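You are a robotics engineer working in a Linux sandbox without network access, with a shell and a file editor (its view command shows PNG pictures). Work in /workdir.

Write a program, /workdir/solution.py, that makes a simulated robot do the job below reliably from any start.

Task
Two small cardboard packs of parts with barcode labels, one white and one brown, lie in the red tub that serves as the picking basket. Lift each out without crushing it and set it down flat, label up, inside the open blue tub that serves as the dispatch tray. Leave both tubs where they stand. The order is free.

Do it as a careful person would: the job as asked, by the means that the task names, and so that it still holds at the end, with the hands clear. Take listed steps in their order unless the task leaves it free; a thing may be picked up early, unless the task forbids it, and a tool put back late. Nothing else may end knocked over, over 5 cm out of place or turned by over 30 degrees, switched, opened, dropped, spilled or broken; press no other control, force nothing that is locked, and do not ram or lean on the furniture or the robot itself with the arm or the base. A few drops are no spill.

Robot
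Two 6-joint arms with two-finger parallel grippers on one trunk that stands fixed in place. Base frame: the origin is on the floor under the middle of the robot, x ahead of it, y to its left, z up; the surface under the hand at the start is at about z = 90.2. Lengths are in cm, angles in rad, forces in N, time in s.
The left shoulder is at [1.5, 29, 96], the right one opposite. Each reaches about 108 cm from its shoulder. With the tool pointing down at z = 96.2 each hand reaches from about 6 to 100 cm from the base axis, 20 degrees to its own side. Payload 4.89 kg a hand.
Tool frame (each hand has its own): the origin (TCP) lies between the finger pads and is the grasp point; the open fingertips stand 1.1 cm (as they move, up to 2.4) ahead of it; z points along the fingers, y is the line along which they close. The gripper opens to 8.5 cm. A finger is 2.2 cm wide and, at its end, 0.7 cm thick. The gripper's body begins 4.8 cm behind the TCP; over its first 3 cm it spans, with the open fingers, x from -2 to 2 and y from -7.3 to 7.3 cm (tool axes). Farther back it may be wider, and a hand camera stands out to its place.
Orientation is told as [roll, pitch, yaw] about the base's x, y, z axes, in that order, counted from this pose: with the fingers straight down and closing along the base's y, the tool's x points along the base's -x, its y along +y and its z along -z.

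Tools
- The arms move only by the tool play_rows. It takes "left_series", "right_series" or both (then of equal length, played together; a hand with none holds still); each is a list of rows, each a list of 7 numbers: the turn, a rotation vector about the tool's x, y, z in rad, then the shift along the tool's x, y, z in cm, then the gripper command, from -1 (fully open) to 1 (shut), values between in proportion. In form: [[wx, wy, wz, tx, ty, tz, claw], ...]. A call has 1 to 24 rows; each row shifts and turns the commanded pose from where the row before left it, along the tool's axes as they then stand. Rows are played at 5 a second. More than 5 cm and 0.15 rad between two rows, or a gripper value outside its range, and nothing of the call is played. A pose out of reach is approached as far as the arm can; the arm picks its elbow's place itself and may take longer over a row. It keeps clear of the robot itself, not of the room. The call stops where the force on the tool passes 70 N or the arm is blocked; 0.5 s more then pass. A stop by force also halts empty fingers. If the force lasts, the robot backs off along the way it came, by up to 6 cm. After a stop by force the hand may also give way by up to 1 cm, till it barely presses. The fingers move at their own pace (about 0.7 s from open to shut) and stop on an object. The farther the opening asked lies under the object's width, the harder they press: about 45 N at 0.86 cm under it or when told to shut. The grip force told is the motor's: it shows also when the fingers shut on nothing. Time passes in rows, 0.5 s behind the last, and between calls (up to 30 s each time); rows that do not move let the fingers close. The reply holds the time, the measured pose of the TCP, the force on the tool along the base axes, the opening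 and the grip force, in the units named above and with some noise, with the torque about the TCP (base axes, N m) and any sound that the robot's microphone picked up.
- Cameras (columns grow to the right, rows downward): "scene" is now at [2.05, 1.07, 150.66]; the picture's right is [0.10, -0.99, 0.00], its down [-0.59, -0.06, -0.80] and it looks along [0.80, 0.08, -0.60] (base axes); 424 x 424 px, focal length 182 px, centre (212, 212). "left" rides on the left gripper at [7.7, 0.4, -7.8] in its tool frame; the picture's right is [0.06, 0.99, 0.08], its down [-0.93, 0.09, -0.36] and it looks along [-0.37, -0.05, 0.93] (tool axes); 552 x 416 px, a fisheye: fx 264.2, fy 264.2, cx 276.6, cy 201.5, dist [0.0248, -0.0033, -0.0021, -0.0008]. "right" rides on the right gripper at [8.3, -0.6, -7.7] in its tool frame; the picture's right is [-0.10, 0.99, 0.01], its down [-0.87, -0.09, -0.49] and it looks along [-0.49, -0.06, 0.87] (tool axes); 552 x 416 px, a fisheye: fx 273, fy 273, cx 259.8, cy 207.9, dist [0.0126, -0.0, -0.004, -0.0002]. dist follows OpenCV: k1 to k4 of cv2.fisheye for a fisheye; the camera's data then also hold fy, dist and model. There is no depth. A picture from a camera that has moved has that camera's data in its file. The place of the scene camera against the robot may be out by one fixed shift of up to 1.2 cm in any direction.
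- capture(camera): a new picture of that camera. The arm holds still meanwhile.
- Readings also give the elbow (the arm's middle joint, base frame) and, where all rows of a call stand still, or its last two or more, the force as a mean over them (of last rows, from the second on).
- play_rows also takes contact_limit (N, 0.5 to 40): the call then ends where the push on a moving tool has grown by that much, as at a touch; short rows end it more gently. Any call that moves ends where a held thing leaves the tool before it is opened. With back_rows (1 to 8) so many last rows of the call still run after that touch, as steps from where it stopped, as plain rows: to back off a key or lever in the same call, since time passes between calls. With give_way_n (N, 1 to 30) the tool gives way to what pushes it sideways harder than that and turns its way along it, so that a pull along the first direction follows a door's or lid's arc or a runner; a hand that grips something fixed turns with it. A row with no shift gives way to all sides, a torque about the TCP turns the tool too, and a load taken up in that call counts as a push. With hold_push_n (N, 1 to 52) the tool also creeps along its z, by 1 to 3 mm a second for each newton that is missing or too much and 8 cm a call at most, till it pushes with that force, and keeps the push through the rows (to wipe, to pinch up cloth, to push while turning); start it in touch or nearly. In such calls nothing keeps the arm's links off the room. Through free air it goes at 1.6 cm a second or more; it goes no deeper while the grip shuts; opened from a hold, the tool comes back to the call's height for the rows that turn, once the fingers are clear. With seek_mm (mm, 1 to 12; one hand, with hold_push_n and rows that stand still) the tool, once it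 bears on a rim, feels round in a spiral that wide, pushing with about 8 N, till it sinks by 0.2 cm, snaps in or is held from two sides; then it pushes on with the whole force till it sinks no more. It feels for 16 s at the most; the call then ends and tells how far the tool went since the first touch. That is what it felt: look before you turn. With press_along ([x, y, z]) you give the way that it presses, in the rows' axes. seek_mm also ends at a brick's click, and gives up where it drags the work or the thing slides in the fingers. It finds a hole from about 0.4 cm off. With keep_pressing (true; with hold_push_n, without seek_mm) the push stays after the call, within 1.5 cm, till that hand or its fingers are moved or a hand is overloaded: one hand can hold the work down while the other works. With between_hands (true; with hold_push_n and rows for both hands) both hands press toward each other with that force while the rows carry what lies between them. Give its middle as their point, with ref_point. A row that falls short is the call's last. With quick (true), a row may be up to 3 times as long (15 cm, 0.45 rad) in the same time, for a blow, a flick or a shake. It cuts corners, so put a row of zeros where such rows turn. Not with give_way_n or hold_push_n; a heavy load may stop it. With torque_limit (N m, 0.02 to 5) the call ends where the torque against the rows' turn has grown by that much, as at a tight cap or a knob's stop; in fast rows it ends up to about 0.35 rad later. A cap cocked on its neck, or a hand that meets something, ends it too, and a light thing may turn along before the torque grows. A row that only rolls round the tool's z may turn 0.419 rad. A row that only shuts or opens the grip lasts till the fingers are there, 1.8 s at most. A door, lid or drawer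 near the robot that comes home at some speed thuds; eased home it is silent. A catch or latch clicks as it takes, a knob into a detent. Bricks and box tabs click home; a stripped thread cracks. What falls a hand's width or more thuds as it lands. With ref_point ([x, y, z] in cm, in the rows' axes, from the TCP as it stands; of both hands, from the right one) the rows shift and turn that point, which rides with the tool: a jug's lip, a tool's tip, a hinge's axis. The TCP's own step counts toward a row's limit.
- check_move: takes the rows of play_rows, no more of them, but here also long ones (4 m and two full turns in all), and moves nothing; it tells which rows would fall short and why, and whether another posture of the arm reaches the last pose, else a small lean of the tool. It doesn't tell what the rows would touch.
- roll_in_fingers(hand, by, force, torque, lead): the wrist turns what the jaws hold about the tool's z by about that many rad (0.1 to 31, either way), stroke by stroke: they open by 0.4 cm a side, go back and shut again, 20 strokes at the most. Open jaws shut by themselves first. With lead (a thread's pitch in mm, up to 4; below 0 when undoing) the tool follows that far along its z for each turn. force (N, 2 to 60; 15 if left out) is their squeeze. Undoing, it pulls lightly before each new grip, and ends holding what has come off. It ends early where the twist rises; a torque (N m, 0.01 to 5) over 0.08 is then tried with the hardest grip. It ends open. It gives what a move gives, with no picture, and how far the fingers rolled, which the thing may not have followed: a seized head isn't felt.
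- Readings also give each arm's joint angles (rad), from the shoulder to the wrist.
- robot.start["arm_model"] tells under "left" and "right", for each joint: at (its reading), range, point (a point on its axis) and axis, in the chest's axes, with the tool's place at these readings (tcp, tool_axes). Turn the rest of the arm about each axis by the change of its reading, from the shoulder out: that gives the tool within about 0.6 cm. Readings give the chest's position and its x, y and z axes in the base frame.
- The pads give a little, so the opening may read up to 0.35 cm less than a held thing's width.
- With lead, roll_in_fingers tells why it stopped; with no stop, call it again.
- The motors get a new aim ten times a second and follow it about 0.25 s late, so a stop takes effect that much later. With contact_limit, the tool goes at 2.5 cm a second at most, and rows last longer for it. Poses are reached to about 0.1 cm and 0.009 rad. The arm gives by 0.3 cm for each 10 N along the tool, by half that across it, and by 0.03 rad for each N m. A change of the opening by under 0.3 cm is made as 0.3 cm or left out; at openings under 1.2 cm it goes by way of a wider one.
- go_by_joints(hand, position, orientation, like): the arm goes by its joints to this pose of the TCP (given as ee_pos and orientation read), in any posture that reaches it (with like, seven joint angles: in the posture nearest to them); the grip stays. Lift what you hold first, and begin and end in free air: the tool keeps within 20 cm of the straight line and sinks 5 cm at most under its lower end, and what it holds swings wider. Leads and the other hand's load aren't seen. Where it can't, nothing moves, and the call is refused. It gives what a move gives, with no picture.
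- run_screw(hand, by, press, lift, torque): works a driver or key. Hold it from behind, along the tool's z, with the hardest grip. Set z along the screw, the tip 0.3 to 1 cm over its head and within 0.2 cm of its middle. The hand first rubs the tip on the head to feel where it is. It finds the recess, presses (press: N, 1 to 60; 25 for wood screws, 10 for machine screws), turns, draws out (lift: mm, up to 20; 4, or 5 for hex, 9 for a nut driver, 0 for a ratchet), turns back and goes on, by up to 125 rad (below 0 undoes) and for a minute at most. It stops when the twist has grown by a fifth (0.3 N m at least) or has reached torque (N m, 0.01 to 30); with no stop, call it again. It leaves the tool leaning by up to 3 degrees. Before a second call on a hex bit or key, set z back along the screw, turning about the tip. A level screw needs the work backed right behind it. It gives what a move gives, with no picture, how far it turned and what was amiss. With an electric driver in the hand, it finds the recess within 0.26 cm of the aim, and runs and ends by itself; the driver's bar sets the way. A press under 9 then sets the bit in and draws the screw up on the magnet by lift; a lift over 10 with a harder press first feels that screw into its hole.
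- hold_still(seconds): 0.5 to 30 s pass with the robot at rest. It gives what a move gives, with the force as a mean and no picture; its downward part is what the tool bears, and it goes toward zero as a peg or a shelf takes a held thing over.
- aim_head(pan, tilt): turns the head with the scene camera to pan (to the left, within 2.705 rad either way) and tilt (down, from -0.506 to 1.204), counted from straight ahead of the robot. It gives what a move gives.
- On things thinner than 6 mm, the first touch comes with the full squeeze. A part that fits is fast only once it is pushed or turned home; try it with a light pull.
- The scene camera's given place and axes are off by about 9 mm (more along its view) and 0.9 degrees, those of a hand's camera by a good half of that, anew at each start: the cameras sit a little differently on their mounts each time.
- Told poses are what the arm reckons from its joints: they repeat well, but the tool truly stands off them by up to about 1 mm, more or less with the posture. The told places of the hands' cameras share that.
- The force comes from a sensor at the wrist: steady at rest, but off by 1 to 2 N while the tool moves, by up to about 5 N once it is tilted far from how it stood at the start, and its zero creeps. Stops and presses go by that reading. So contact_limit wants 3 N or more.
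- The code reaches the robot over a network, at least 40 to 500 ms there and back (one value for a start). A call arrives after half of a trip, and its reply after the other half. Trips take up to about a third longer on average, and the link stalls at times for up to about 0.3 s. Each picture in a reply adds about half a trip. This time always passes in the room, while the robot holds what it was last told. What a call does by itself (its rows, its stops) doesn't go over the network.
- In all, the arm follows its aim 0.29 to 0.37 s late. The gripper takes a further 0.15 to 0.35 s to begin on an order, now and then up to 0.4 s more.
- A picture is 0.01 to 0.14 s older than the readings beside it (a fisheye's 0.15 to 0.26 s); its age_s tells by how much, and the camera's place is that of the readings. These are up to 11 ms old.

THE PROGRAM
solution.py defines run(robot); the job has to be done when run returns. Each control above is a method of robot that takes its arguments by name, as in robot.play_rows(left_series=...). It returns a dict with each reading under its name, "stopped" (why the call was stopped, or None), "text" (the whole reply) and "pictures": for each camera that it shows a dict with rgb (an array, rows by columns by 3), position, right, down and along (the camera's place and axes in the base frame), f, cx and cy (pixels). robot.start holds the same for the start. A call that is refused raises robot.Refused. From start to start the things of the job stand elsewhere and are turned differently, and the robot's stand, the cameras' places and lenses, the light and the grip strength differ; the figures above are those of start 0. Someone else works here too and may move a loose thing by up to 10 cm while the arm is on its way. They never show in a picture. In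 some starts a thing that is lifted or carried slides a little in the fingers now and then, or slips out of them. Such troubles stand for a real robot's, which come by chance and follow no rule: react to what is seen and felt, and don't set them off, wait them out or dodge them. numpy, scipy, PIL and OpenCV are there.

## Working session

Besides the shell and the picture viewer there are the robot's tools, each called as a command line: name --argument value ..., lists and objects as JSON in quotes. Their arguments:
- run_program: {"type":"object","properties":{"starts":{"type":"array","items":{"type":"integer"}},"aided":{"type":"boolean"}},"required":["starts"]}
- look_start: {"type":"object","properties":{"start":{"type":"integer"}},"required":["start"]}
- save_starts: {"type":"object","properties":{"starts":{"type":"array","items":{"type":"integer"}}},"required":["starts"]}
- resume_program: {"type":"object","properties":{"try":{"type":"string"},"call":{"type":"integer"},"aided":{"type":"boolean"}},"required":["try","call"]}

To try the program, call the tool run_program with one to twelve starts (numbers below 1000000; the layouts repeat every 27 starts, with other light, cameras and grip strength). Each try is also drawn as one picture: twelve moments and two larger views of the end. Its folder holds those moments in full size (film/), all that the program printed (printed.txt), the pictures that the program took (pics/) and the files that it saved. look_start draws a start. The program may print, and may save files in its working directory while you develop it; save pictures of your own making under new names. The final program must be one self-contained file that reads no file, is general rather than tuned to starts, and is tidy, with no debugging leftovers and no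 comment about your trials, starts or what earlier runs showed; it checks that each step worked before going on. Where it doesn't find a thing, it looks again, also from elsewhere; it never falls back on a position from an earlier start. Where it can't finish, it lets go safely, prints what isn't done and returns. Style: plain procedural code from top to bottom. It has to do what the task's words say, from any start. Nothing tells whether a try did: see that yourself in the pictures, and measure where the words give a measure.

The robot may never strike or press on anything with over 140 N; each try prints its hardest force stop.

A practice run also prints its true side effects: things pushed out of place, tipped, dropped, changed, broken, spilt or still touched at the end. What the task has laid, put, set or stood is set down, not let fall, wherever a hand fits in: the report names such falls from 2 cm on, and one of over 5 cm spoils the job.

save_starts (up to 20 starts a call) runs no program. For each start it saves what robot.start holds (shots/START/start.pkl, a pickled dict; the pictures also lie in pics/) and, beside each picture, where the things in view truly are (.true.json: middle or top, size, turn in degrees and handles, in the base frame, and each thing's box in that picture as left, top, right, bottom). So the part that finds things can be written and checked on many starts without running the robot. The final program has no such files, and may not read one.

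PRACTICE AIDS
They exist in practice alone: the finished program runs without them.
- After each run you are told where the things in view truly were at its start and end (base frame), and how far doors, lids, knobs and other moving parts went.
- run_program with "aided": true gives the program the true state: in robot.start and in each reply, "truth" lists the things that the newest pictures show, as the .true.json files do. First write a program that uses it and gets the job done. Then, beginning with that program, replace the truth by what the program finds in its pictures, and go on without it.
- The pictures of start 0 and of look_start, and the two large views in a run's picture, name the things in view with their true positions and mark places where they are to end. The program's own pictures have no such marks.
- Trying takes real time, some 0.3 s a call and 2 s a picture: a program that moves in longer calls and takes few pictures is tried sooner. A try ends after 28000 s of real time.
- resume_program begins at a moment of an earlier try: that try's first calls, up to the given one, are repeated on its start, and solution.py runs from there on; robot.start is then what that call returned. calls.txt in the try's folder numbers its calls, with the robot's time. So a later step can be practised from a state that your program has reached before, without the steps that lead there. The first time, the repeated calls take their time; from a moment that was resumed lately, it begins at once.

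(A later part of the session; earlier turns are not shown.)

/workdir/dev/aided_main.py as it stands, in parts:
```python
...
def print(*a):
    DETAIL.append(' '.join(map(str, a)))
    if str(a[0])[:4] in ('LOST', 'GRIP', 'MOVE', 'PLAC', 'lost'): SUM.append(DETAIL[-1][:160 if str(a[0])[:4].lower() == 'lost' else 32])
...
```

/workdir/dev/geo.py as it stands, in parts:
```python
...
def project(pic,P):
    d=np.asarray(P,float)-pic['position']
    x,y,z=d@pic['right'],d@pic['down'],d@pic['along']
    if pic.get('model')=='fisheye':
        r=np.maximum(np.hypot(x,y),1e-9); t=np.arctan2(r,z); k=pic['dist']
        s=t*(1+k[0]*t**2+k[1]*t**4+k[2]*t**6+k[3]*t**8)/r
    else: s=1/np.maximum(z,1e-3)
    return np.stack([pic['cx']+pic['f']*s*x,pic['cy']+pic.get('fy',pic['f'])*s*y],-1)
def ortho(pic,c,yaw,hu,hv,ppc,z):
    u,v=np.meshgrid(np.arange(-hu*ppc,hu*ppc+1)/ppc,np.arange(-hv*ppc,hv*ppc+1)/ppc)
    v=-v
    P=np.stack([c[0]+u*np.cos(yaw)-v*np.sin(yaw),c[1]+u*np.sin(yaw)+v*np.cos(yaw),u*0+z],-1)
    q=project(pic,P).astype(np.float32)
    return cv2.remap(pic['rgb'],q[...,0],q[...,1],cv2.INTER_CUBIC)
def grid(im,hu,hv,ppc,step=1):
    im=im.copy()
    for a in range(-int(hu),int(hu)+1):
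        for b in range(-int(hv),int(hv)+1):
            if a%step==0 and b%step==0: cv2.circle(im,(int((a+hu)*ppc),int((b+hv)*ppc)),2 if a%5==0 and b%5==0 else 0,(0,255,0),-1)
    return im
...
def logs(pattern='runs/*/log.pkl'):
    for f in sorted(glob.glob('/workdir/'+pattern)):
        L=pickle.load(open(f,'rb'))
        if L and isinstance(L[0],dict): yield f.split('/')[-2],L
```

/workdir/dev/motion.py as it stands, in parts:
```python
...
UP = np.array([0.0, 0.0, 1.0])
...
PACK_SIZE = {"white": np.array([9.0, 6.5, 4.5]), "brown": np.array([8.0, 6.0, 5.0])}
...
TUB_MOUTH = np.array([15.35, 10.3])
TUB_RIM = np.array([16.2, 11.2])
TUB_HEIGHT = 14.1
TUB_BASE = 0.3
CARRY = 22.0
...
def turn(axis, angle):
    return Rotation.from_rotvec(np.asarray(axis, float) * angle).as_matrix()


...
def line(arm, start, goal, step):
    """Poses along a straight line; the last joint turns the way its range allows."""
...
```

View /workdir/pics/m.png

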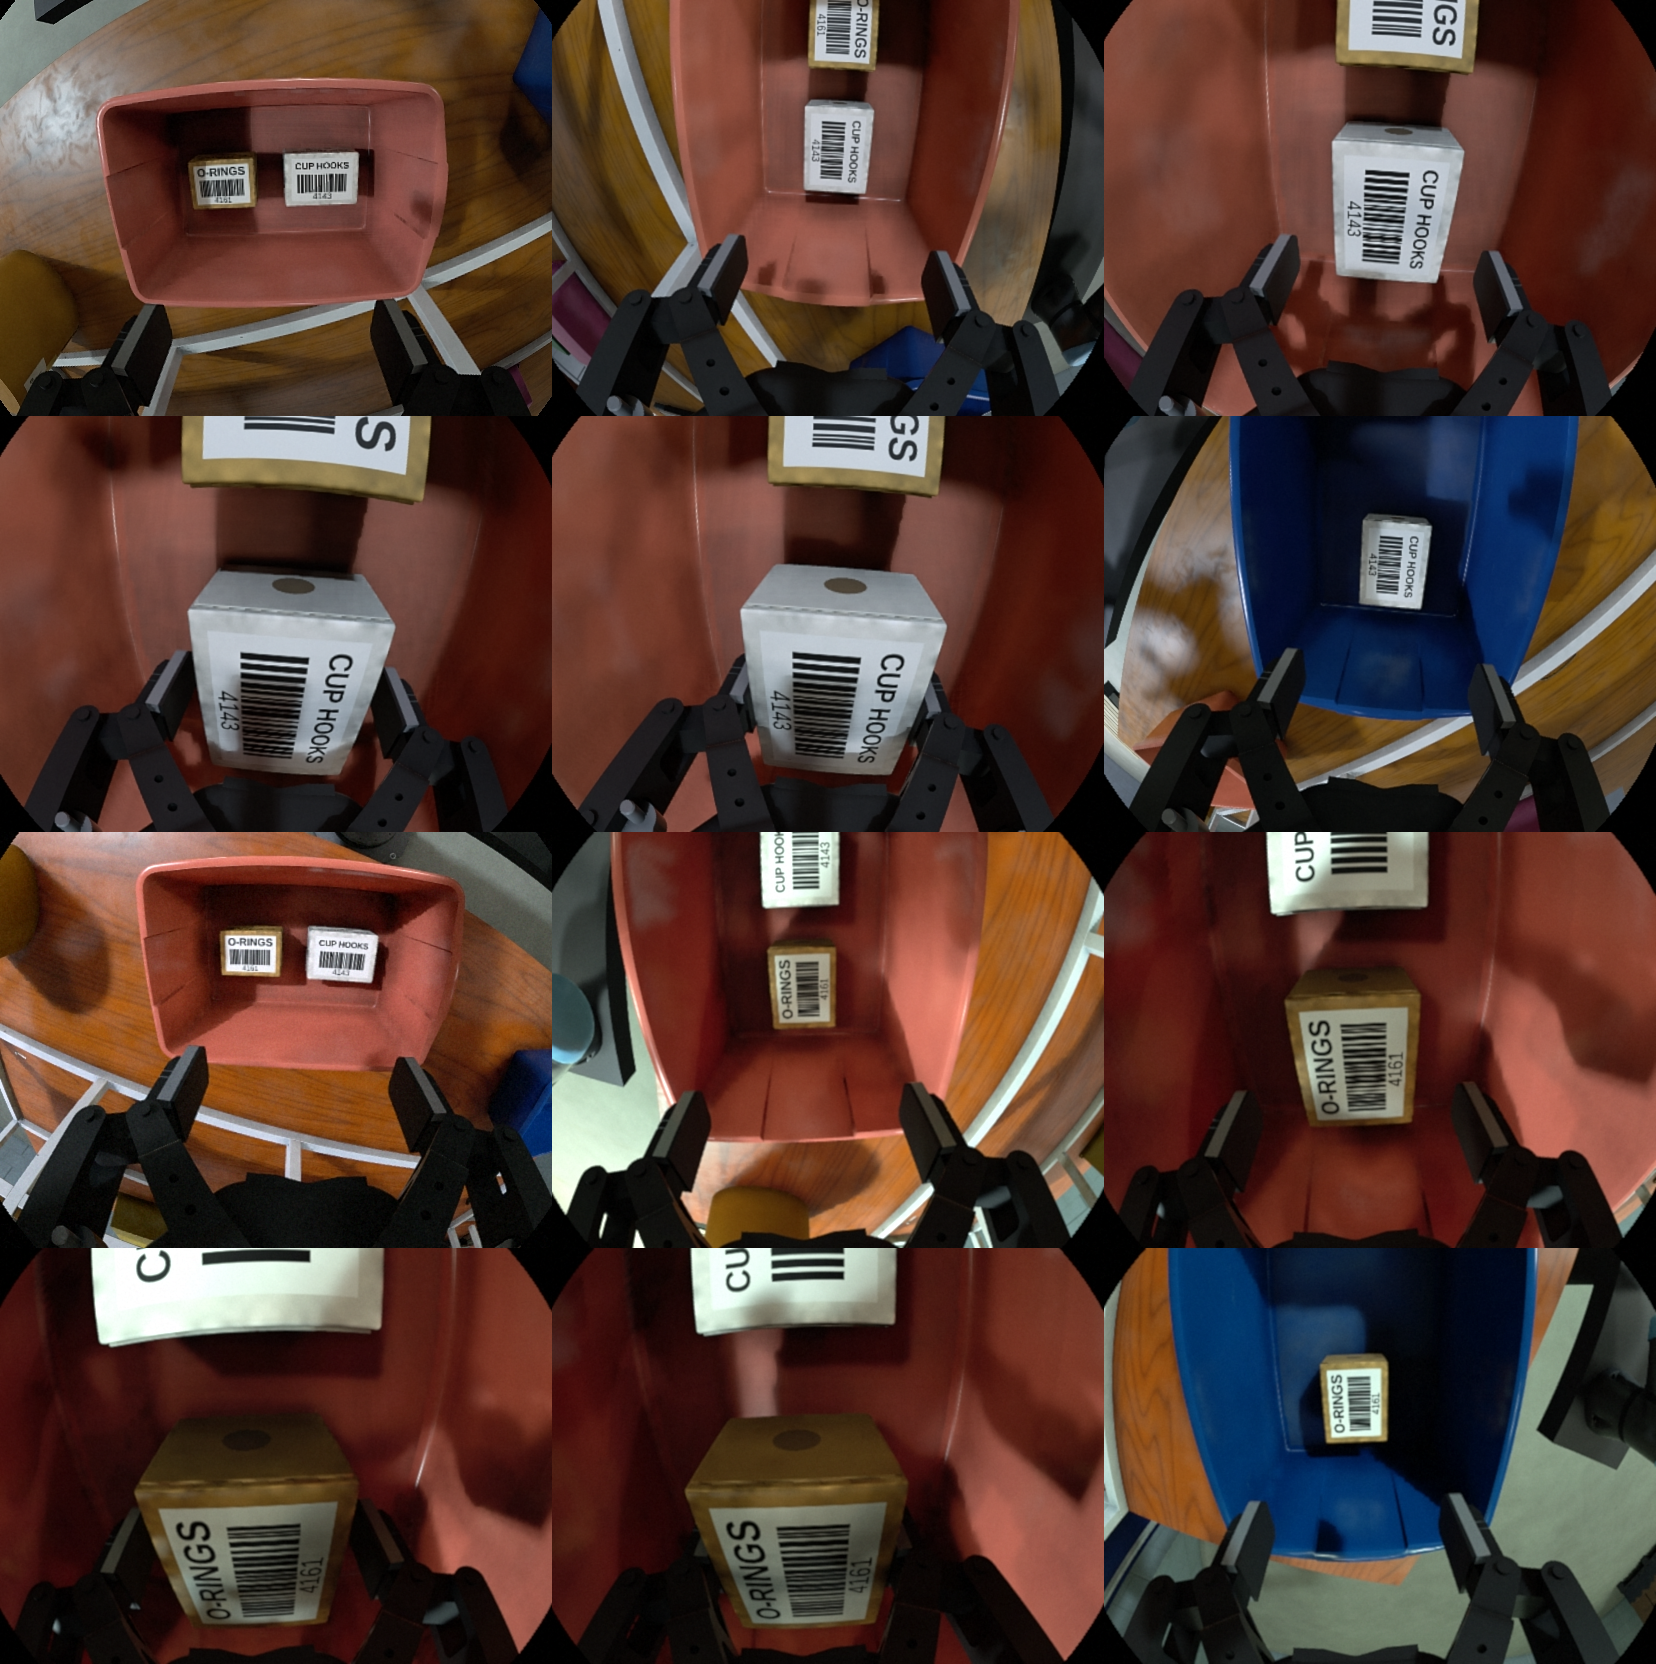

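```bash
cd /workdir && cat > /tmp/a.py <<'E'
import sys; sys.path.insert(0,'dev')
from geo import *
from PIL import Image
out=[]
for name,(L_,W_) in (('cup hooks box',(9,6.5)),('o-rings box',(8,6))):
    ims=[]
    for k,L in logs('runs/00[37]*/log.pkl'):
        for e in L[:30]:
            if e['tag']=='pre':
                t=[t for t in e['truth'] if t['name']==name]
                if not t: continue
                t=t[0]; p=np.array(e['reading'][e['cam']+'_ee_pos'])
                if np.linalg.norm(p[:2]-t['centre'][:2])>2.5: continue
                ims.append(ortho(e['pic'],t['centre'],np.radians(t['yaw'])+np.pi/2*0,5.5,4.5,25,t['foot_top_z'][1])); break
    print(len(ims))
    out.append(np.hstack(ims[:6])); out.append(np.hstack(ims[6:12]))
Image.fromarray(np.vstack(out)).save('pics/m.png')
E
python3 /tmp/a.py
```

```text
18
17
```

View /workdir/pics/m.png

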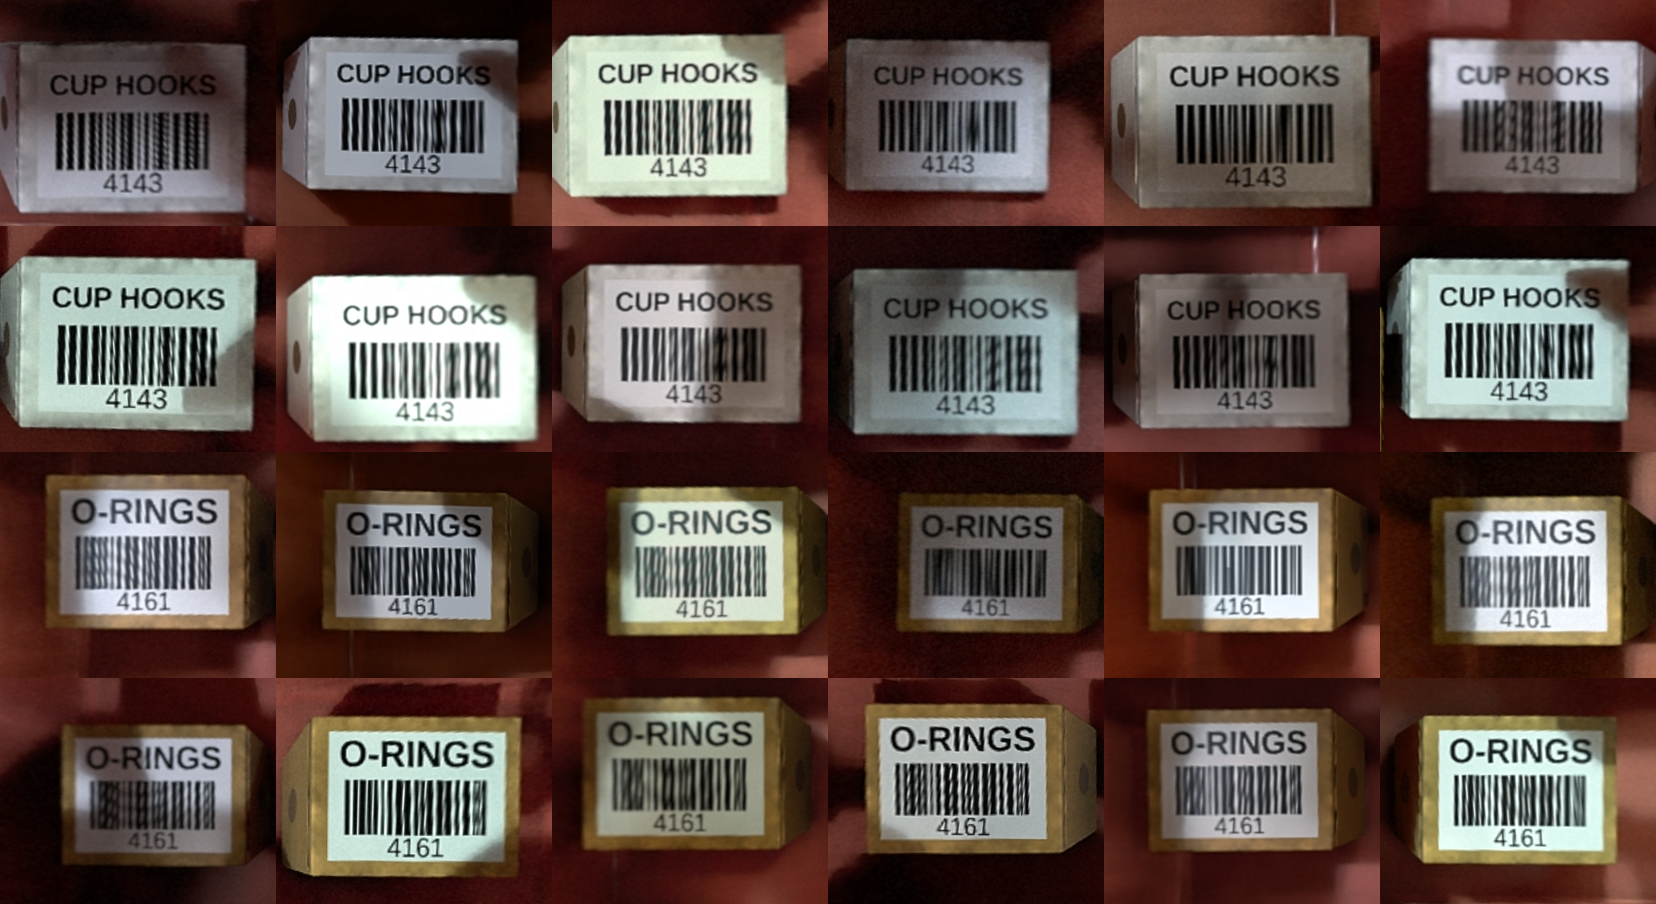

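```bash
cd /workdir && cat > /tmp/a.py <<'E'
import sys; sys.path.insert(0,'dev')
from geo import *
from PIL import Image
R=dict(logs())
ims=[]
for k in ['007_start7','007_start10','007_start28']:
    row=[]
    for tag in ('tub red','tub blue'):
        e=next(e for e in R[k] if e['tag']==tag)
        p=np.array(e['reading'][e['cam']+'_ee_pos'])
        t=min([t for t in e['truth'] if t['name']=='storage tub'],key=lambda t:np.linalg.norm(p[:2]-t['centre'][:2]))
        a=np.radians(t['yaw']); c=np.array(t['centre'])-0.5*np.array([np.cos(a),np.sin(a),0])
        im=ortho(e['pic'],c,a,19,13,21,t['foot_top_z'][1])
        im=(255*(im/255.)**0.7).astype(np.uint8)
        row.append(grid(im,19,13,21))
    ims.append(np.hstack(row))
Image.fromarray(np.vstack(ims)).save('pics/m.png')
E
python3 /tmp/a.py
```

```text
(no output)
```

View /workdir/pics/m.png

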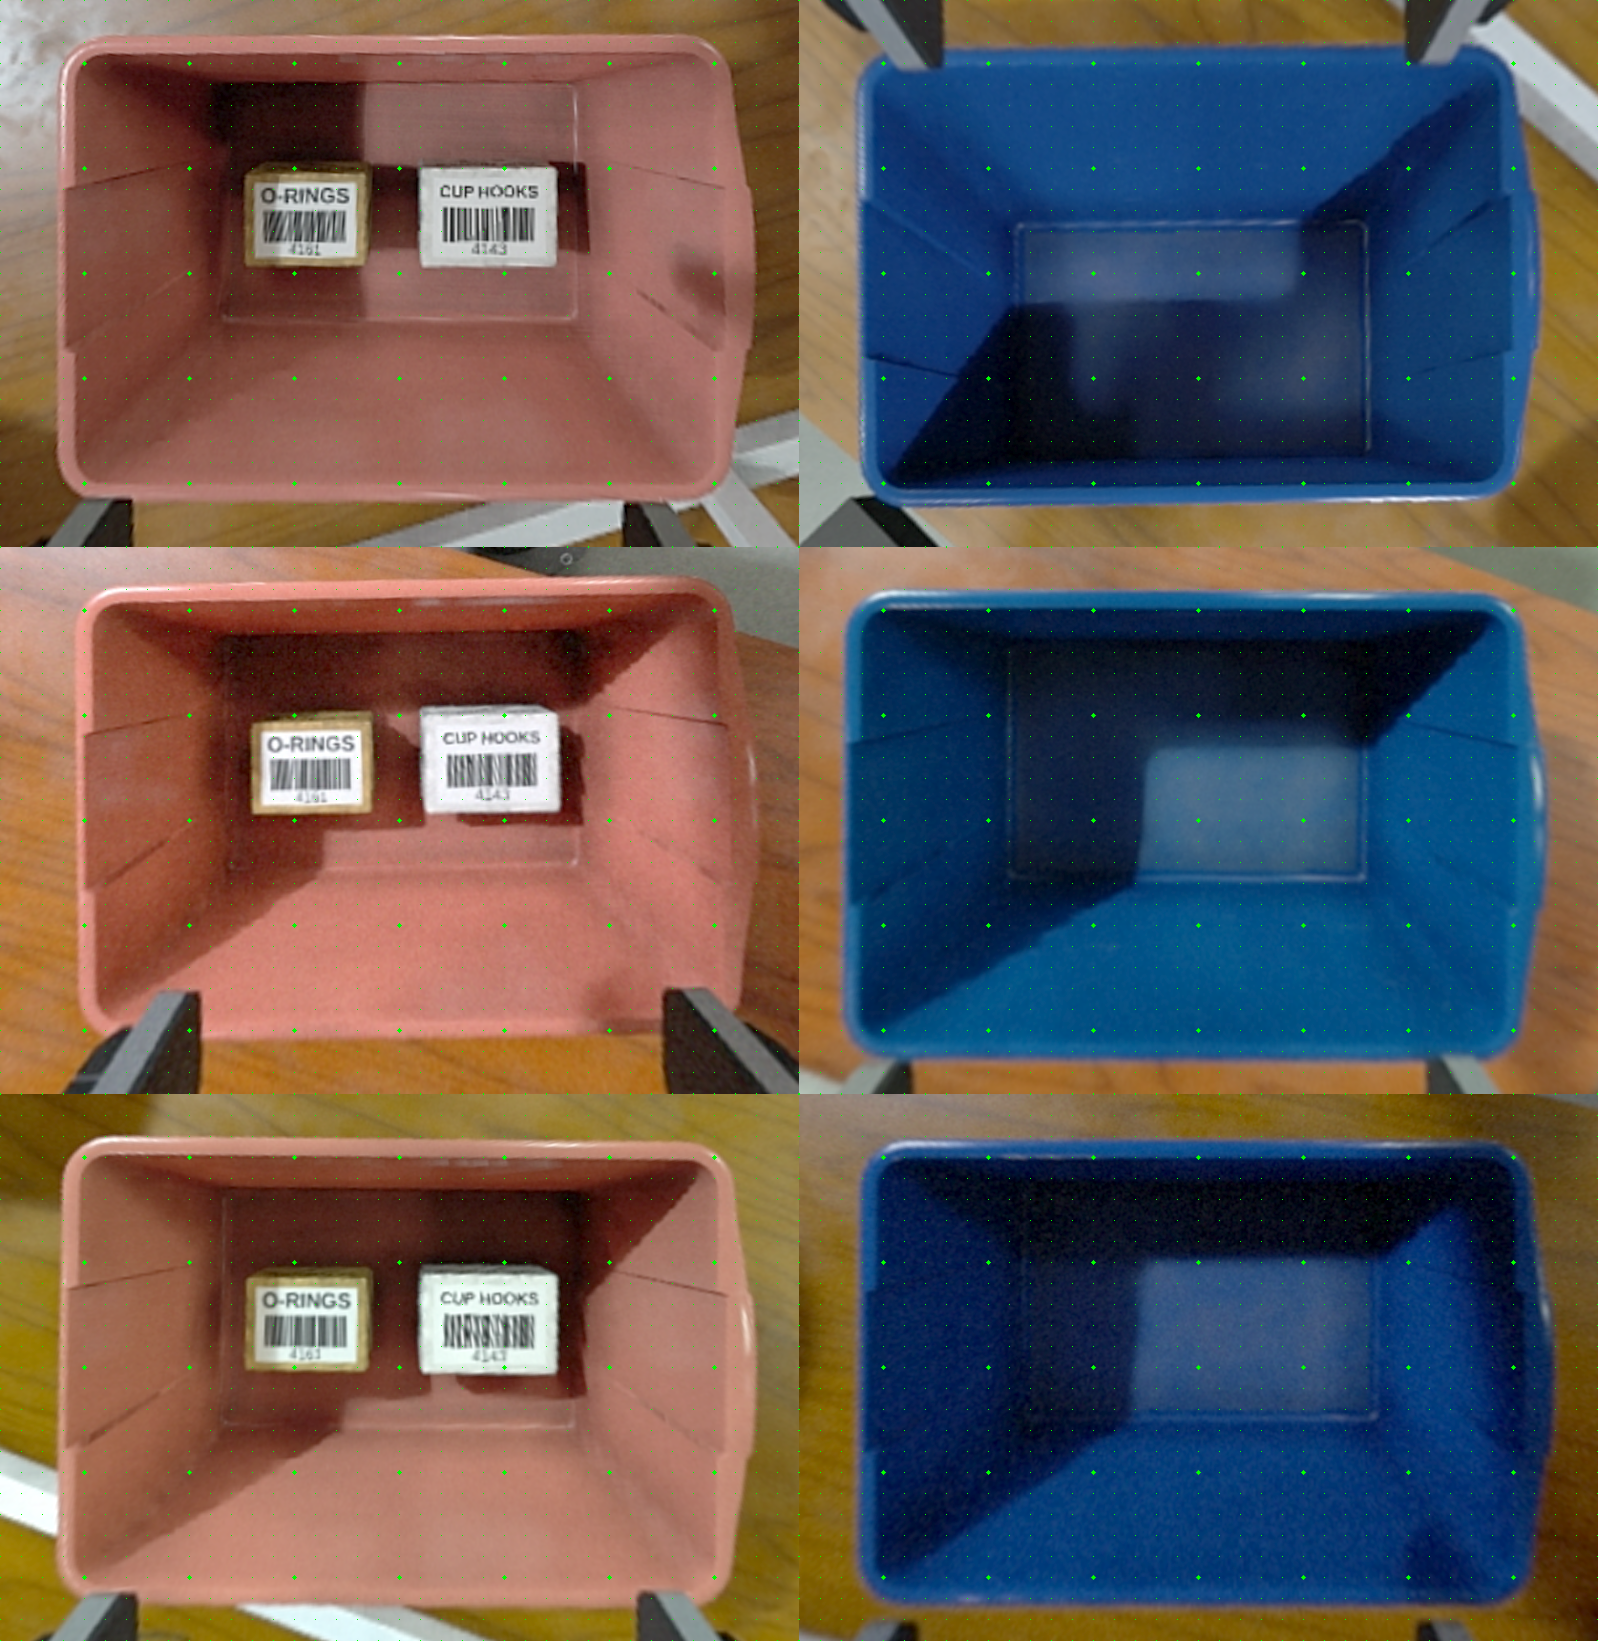

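```bash
cd /workdir && cat > dev/vision.py <<'E'


def project(picture, points):
    """Pixel of each point; far outside the picture where the lens does not show it."""
    d = points - picture["position"]
    x, y, z = d @ picture["right"], d @ picture["down"], d @ picture["along"]
    radius = np.maximum(np.hypot(x, y), 1e-9)
    angle = np.arctan2(radius, z)
    if picture.get("model") == "fisheye":
        scale = angle * np.polyval([*picture["dist"][::-1], 1.0], angle ** 2) / radius
    else:
        scale = 1 / np.maximum(z, 1e-3)
    pixel = np.stack([picture["cx"] + picture["f"] * scale * x,
                      picture["cy"] + picture.get("fy", picture["f"]) * scale * y], axis=-1)
    return np.where(angle[..., None] < 1.07, pixel, -1000.0)


def colours_at(picture, pixels):
    """Colours at a grid of pixels, NaN outside the picture."""
    if "smooth" not in picture:
        picture["smooth"] = cv2.GaussianBlur(picture["rgb"].astype(np.float32), (0, 0), 0.7) + 6
    return cv2.remap(picture["smooth"], pixels.astype(np.float32), None, cv2.INTER_LINEAR, borderValue=(np.nan,) * 3)


def tones(colours):
    """Brightness and two colour ratios, of which shadows change only the first."""
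    return np.log(colours) @ np.array([[0.1, 1.0, 0.0], [0.1, -1.0, -1.0], [0.1, 0.0, 1.0]], np.float32)


def plane_points(centre, axes, half, per_cm):
    """A grid on the plane of the first two axes; columns run along the first."""
    u, v = (np.arange(-round(h * per_cm), round(h * per_cm) + 1) / per_cm for h in half)
    return centre + u[None, :, None] * axes[:, 0] + v[:, None, None] * axes[:, 1]


def turned(image, yaw):
    """A square plan, resampled so that its columns run along this yaw."""
    middle = (image.shape[0] - 1) / 2
    matrix = cv2.getRotationMatrix2D((middle, middle), np.degrees(yaw), 1.0)
    return cv2.warpAffine(image, matrix, image.shape[1::-1], borderValue=(np.nan,) * 3)


def outline_scores(plan, half, per_cm):
    """For each place of a plan, how clearly a rectangle's four sides show round it (0 to 1)."""
    down, across = (np.linalg.norm(g, axis=-1) * per_cm for g in np.gradient(plan, axis=(0, 1)))
    total = 0.0
    for axis, step in ((1, across - down), (0, down - across)):
        strength = np.nan_to_num(np.clip(step, 0, None) / (np.abs(step) + 0.05 * per_cm), nan=0.2)
        length = int(1.6 * half[axis] * per_cm) | 1
        side = cv2.blur(strength.astype(np.float32), (1, length) if axis else (length, 1))
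        side = cv2.dilate(side, np.ones((3, 3)))
        reach = round(half[1 - axis] * per_cm)
        total = total + np.sqrt(np.roll(side, reach, axis).clip(0)) + np.sqrt(np.roll(side, -reach, axis).clip(0))
    return (total / 4) ** 2


def tub_colour(colours, name):
    """How well colours suit the red or the blue tub (0 to 1)."""
    tone = tones(colours)
    red, blue = tone[..., 1], tone[..., 2]
    if name == "blue":
        return np.clip((blue - red) / 0.5 - 0.5, 0, 1)
    return np.clip(red / 0.15 - 1, 0, 1) * np.clip(1.5 + 2 * blue / np.maximum(red, 0.1), 0.1, 1)


def search_tubs(pictures, table):
    """Rough pose of each tub, from its rim and its colour in several pictures."""
    per_cm, half = 2.0, 85.0
    centre = np.array([55.0, 10.0, table + RIM_EDGE])
    points = plane_points(centre, np.eye(3), (half, half), per_cm)
    plans = [colours_at(picture, project(picture, points)) for picture in pictures]
    shades = {}
    for name in ("red", "blue"):
        shade = np.array([tub_colour(plan, name) for plan in plans])
        shades[name] = (np.nansum(shade, axis=0) / np.isfinite(shade).sum(axis=0).clip(1)).astype(np.float32)
    plans = [tones(plan) for plan in plans]
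    best = {}
    for yaw in np.arange(45) * np.pi / 45:
        outline = np.mean([outline_scores(turned(plan, yaw), TUB_RIM, per_cm) for plan in plans], axis=0)
        for name, shade in shades.items():
            score = outline * cv2.blur(np.nan_to_num(turned(shade, yaw)), tuple((2 * per_cm * TUB_MOUTH).astype(int)))
            row, column = np.unravel_index(np.argmax(score), score.shape)
            if score[row, column] > best.get(name, (0.0,))[0]:
                place = centre + turn(UP, yaw) @ [column / per_cm - half, row / per_cm - half, -RIM_EDGE]
                best[name] = score[row, column], np.array([*place, yaw])
    return best


def fit_edges(picture, edges_of, centre, axes, slack, windows):
    """Move a model till its edges lie on those of the picture.

    edges_of(eye) gives short straight pieces in the model's frame, for a camera at eye.
    slack tells how far the first guess may be off: three shifts and three turns, along the base axes.
    Returns the pose and the share of the pieces that the picture bears out."""
    start, change = (centre, axes), np.zeros(6)

    def pose(change):
        return start[0] + change[:3], turn(change[3:], 1.0) @ start[1]

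    for window in windows:
        centre, axes = pose(change)
        pieces = edges_of((picture["position"] - centre) @ axes)
        points = pieces[:, :1] + np.linspace(0, 1, 9)[:, None] * (pieces[:, 1:] - pieces[:, :1])
        pixels = project(picture, centre + points @ axes.T)
        normal = (pixels[:, -1] - pixels[:, 0]) @ [[0, 1], [-1, 0]]
        normal /= np.linalg.norm(normal, axis=1, keepdims=True) + 1e-9
        reach = max(2.0, window * picture["f"] / np.linalg.norm(centre + points.mean(axis=(0, 1)) @ axes.T - picture["position"]))
        offsets = np.arange(-2 * reach - 2, 2 * reach + 2.1, 0.5)
        grid = pixels[:, :, None] + offsets[:, None] * normal[:, None, None]
        profile = colours_at(picture, grid.reshape(-1, len(offsets), 2)).reshape(*grid.shape[:3], 3).mean(axis=1)
        steps = np.linalg.norm(tones(profile[:, 3:]) - tones(profile[:, :-3]), axis=-1)
        offsets = (offsets[3:] + offsets[:-3]) / 2
        seen = np.isfinite(steps[:, np.abs(offsets) < 2]).all(axis=1)
        steps = np.nan_to_num(steps)
        peak = np.argmax(steps * np.exp(-0.5 * (offsets / reach) ** 2), axis=1)
        near = np.abs(offsets - offsets[peak, None]) < 2.1
        raw = np.nan_to_num(np.linalg.norm(profile[:, 3:] - profile[:, :-3], axis=-1))
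        mass = near * (steps * raw) ** 2 + 1e-12
        found = pixels[:, 4] + normal * ((mass @ offsets) / mass.sum(axis=1))[:, None]
        strength = seen * np.clip(steps[np.arange(len(peak)), peak] / 0.1, 0, 1)

        def misses(change):
            centre, axes = pose(change)
            return ((project(picture, centre + points[:, 4] @ axes.T) - found) * normal).sum(axis=1)

        for spread in (reach, reach / 2, reach / 4):
            miss = misses(change)
            slope = np.column_stack([(misses(change + 1e-4 * e) - miss) / 1e-4 for e in np.eye(6)])
            weight = strength / (1 + (miss / spread) ** 2) ** 2 / spread ** 2
            prior = 1 / np.square(slack)
            change -= np.linalg.solve(slope.T @ (weight[:, None] * slope) + np.diag(prior),
                                      slope.T @ (weight * miss) + prior * change)
    good = (np.abs(misses(change)) < 0.7 * reach) * np.clip(2 * strength, 0, 1)
    return *pose(change), good.sum() / max(seen.sum(), 0.6 * len(seen))


def chain(points):
    """The straight pieces between neighbouring points."""
    return np.stack([points[:-1], points[1:]], axis=1)


def rim_edges(_eye):
    """The outer edge of a tub's rim, which bows out at its +x end."""
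    x, y = np.linspace(-13, 13, 11), np.linspace(-8, 8, 7)
    lines = [(x, TUB_RIM[1]), (x, -TUB_RIM[1]), (-TUB_RIM[0], y), (TUB_RIM[0] + 1.1 - (y / 8.5) ** 2, y)]
    return np.vstack([chain(np.column_stack(np.broadcast_arrays(u, v, RIM_EDGE))) for u, v in lines])


def fit_tub(picture, tub, height_slack, windows=(1.5, 0.8, 0.4, 0.2)):
    """The tub's pose from its rim in one picture, and how well the rim shows there."""
    fits = [fit_edges(picture, rim_edges, tub[:3], turn(UP, tub[3] + flip), [3, 3, height_slack, 0.003, 0.003, 0.2], windows)
            for flip in (0.0, np.pi)]
    centre, axes, support = max(fits, key=lambda fit: fit[2])
    return np.array([*centre, np.arctan2(axes[1, 0], axes[0, 0])]), support
E
sed -i 's/^TUB_BASE = 0.3/RIM_EDGE = 13.6\nTUB_BASE = 0.3/' dev/motion.py
cat > dev/lib.py <<'E'
import sys; sys.path.insert(0,'/workdir/dev')
exec(open('/workdir/dev/motion.py').read()); exec(open('/workdir/dev/vision.py').read())
from geo import logs
import time, pickle, json
from PIL import Image
NAMES = {"cup hooks box": "white", "o-rings box": "brown"}
def true_tubs(truth):
    out={}
    packs=[t for t in truth if t['name'] in NAMES]
    blue=[t for t in truth if t['name']=='tub blue']
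    for t in truth:
        if t['name']=='storage tub':
            a=np.radians(t['yaw']); c=np.array(t['centre'])-0.5*np.array([np.cos(a),np.sin(a),0]); c[2]=t['foot_top_z'][0]
            n='blue' if blue and np.linalg.norm(np.array(blue[0]['top'][:2])-c[:2])<5 else 'red'
            out[n]=np.array([*c,a])
    return out
def true_packs(truth):
    return {NAMES[t['name']]:dict(name=NAMES[t['name']],size=PACK_SIZE[NAMES[t['name']]],centre=np.array(t['centre']),axes=turn(UP,np.radians(t['yaw'])),tilt=t['tilt']) for t in truth if t['name'] in NAMES}
def dang(a,m=np.pi): return np.degrees((a+m/2)%m-m/2)
np.set_printoptions(precision=2,suppress=True,linewidth=200)
E
cat > dev/t_tub.py <<'E'
from lib import *
for k,L in logs('runs/00[37]*/log.pkl'):
    T=true_tubs(L[0]['truth'])
    t0=time.time(); b=search_tubs([e['pic'] for e in L[:3]],90.2); dt=time.time()-t0
    s=f'{k:12s} {dt:.1f}s'
    for n in ('red','blue'):
        sc,tub=b[n]; d=tub-T[n]
        e=next(e for e in L if e['tag']=='tub '+n)
        f,sup=fit_tub(e['pic'],tub,1.0); d2=f-T[n]
        s+=f' | {n} {sc:.2f} {d[:2]} {dang(d[3]):5.1f} -> {e["cam"][0]} {sup:.2f} {d2[:3]} {dang(d2[3],2*np.pi):6.1f}'
    print(s)
E
cd dev && python3 t_tub.py
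```

```text
003_start0   1.0s | red 0.30 [ 0.49 -0.42]  -1.0 -> r 0.72 [ 0.65 -0.76  0.24]    3.0 | blue 0.66 [ 1.24 -0.17]   0.0 -> l 0.88 [ 0.13 -0.8   0.53]   -0.7
003_start1   1.0s | red 0.34 [1.29 0.46]   0.0 -> l 0.72 [ 1.51  0.11 -0.27]   -1.1 | blue 0.75 [ 1.1  -0.37]  -1.0 -> r 0.97 [ 0.17 -0.01  0.29]    0.2
003_start2   0.9s | red 0.39 [-0.09  0.02]   2.0 -> r 0.57 [ 0.36  0.1  -0.19]    1.2 | blue 0.72 [-0.1  -0.37]  -1.0 -> l 0.91 [-0.35 -0.03  0.18]    0.7Traceback (most recent call last):
  File "/workdir/dev/t_tub.py", line 7, in <module>
    sc,tub=b[n]; d=tub-T[n]
                       ~^^^
KeyError: 'blue'
```

```bash
cd /workdir/dev && python3 - <<'E'
s=open('lib.py').read()
s=s.replace("""            n='blue' if blue and np.linalg.norm(np.array(blue[0]['top'][:2])-c[:2])<5 else 'red'
""","""            n=('blue' if np.linalg.norm(np.array(blue[0]['top'][:2])-c[:2])<5 else 'red') if blue else ('red' if any(np.linalg.norm(np.array(p['centre'][:2])-c[:2])<13 for p in packs) else 'blue')
""")
s+='''
def draw(pic,pieces,centre,axes,im=None,col=(0,255,0),sc=1):
    if im is None: im=cv2.resize(pic['rgb'],None,fx=sc,fy=sc,interpolation=cv2.INTER_CUBIC)
    for q in project(pic,centre+pieces@axes.T):
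        if q.min()>-500: cv2.line(im,*[tuple((((v+0.5)*sc-0.5)*16).astype(int)) for v in q],col,1,cv2.LINE_AA,4)
    return im
def sheet(ims,cols,out='/workdir/pics/m.png'):
    h=max(i.shape[0] for i in ims); w=max(i.shape[1] for i in ims); rows=(len(ims)+cols-1)//cols
    M=np.zeros((rows*h,cols*w,3),np.uint8)
    for i,im in enumerate(ims): M[i//cols*h:i//cols*h+im.shape[0],i%cols*w:i%cols*w+im.shape[1]]=im
    Image.fromarray(M).save(out)
'''
open('lib.py','w').write(s)
E
cat > t_tub.py <<'E'
from lib import *
ims=[]
for k,L in logs('runs/00[37]*/log.pkl'):
    T=true_tubs(sum([e['truth'] for e in L[:5]],[]))
    t0=time.time(); b=search_tubs([e['pic'] for e in L[:3]],90.2); dt=time.time()-t0
    s=f'{k:12s}'
    for n in ('red','blue'):
        sc,tub=b[n]; d=tub-T[n]
        e=next(e for e in L if e['tag']=='tub '+n)
        f,sup=fit_tub(e['pic'],tub,1.0); d2=f-T[n]
        s+=f' | {n} {sc:.2f} {d[:2]} {dang(d[3]):5.1f} -> {e["cam"][0]} {sup:.2f} {d2[:3]} {dang(d2[3],2*np.pi):6.1f}'
        if n=='red': ims.append((sup,draw(e['pic'],rim_edges(0),f[:3],turn(UP,f[3]))))
    print(s)
sheet([i for s,i in sorted(ims,key=lambda t:t[0])[:6]],3)
E
python3 t_tub.py
```

```text
003_start0   | red 0.30 [ 0.49 -0.42]  -1.0 -> r 0.72 [ 0.65 -0.76  0.24]    3.0 | blue 0.66 [ 1.24 -0.17]   0.0 -> l 0.88 [ 0.13 -0.8   0.53]   -0.7
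003_start1   | red 0.34 [1.29 0.46]   0.0 -> l 0.72 [ 1.51  0.11 -0.27]   -1.1 | blue 0.75 [ 1.1  -0.37]  -1.0 -> r 0.97 [ 0.17 -0.01  0.29]    0.2
003_start2   | red 0.39 [-0.09  0.02]   2.0 -> r 0.57 [ 0.36  0.1  -0.19]    1.2 | blue 0.72 [-0.1  -0.37]  -1.0 -> l 0.91 [-0.35 -0.03  0.18]    0.7
003_start3   | red 0.36 [-0.88  0.39]   0.0 -> l 0.95 [-0.31 -0.08 -0.51]   -0.5 | blue 0.46 [ 0.24 -1.22]   0.0 -> l 0.93 [-0.64 -0.04 -0.81]  179.5
003_start5   | red 0.29 [65.19 18.59] -81.0 -> l 0.37 [64.2  18.58 -0.6 ]   98.4 | blue 0.52 [0.97 0.66]   0.0 -> l 0.88 [ 0.1   0.13 -0.31]   -0.1
003_start6   | red 0.34 [68.36 28.61] -74.0 -> r 0.80 [67.35 28.52  1.05]  104.9 | blue 0.85 [-0.45 -0.82]  -1.0 -> l 0.84 [-0.29 -0.17  0.97]    0.1
003_start8   | red 0.41 [1.05 0.06]   1.0 -> l 0.84 [ 0.96  0.02 -1.18]  179.8 | blue 0.57 [-0.05 -0.33]  -1.0 -> r 0.90 [-0.23  0.87  0.03]   -0.8
003_start9   | red 0.42 [0.72 0.89]  -1.0 -> l 0.81 [0.4  0.54 0.44]   -0.5 | blue 0.77 [-0.09  0.56]   0.0 -> r 0.94 [ 0.41 -0.18 -0.18]    0.1
007_start10  | red 0.40 [1.12 0.84]   1.0 -> r 0.91 [ 0.13  1.38 -1.13] -179.0 | blue 0.50 [1.89 0.6 ]  -3.0 -> l 0.84 [ 0.56 -0.62  0.22]   -0.2
007_start11  | red 0.53 [ 0.4  -0.17]   0.0 -> l 0.72 [ 1.21 -0.25 -0.88]  179.9 | blue 0.81 [-0.71  0.53]   0.0 -> l 0.91 [ 0.46 -0.13 -0.14]   -0.4
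007_start12  | red 0.31 [ 0.19 -0.33]   2.0 -> l 0.97 [ 0.34 -0.78  0.54]    0.3 | blue 0.63 [ 1.01 -0.52]  -1.0 -> r 1.00 [ 0.2  -0.51  0.49]    0.2
007_start13  | red 0.53 [-0.21 -0.57]   1.0 -> l 0.97 [ 0.04 -0.6   0.7 ]    0.1 | blue 0.60 [ 0.47 -0.1 ]   0.0 -> l 0.84 [ 0.59 -0.05  0.33]   -0.1
007_start27  | red 0.29 [2.79 0.43]   3.0 -> r 0.84 [ 1.97 -0.38  0.47]   -0.1 | blue 0.54 [ 1.68 -0.41]   0.0 -> l 0.91 [ 0.74  0.21 -0.39]    0.2
007_start28  | red 0.32 [1.75 0.65]   0.0 -> l 0.75 [1.15 0.27 0.29]   -0.5 | blue 0.73 [1.35 0.72]  -1.0 -> r 0.94 [ 0.48 -0.07  0.3 ]    0.4
007_start29  | red 0.35 [-0.09  0.02]   2.0 -> r 0.53 [-0.02  0.95 -0.18] -177.8 | blue 0.70 [-0.22 -0.86]  -1.0 -> l 1.00 [ 0.91 -0.58 -0.14]   -0.2
007_start30  | red 0.58 [-0.21 -0.51]   0.0 -> l 0.62 [ 0.49 -0.69  0.53]    1.3 | blue 0.58 [-0.27  0.1 ]   0.0 -> l 0.94 [ 0.87 -0.03  0.58]   -0.1
007_start31  | red 0.32 [64.34 31.18]  72.0 -> r 0.00 [64.34 31.18 -0.1 ]   72.0 | blue 0.61 [1.5  0.77]   0.0 -> l 0.94 [ 0.51 -0.24  0.84]   -0.2
007_start32  | red 0.38 [1.25 1.06]  -1.0 -> l 0.85 [ 0.89  0.77 -1.03] -179.9 | blue 0.38 [ 1.13 -0.37]   4.0 -> l 1.00 [ 0.1   0.09 -0.31]   -0.3
007_start5   | red 0.29 [65.19 18.59] -81.0 -> l 0.37 [64.2  18.58 -0.6 ]   98.4 | blue 0.52 [0.97 0.66]   0.0 -> l 0.88 [ 0.1   0.13 -0.31]   -0.1
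007_start7   | red 0.37 [1.55 0.62]   2.0 -> r 0.59 [ 0.2   0.03 -0.09]    2.5 | blue 0.69 [ 0.57 -0.32]  -1.0 -> l 0.97 [-0.14  0.48 -0.39]    1.1
```

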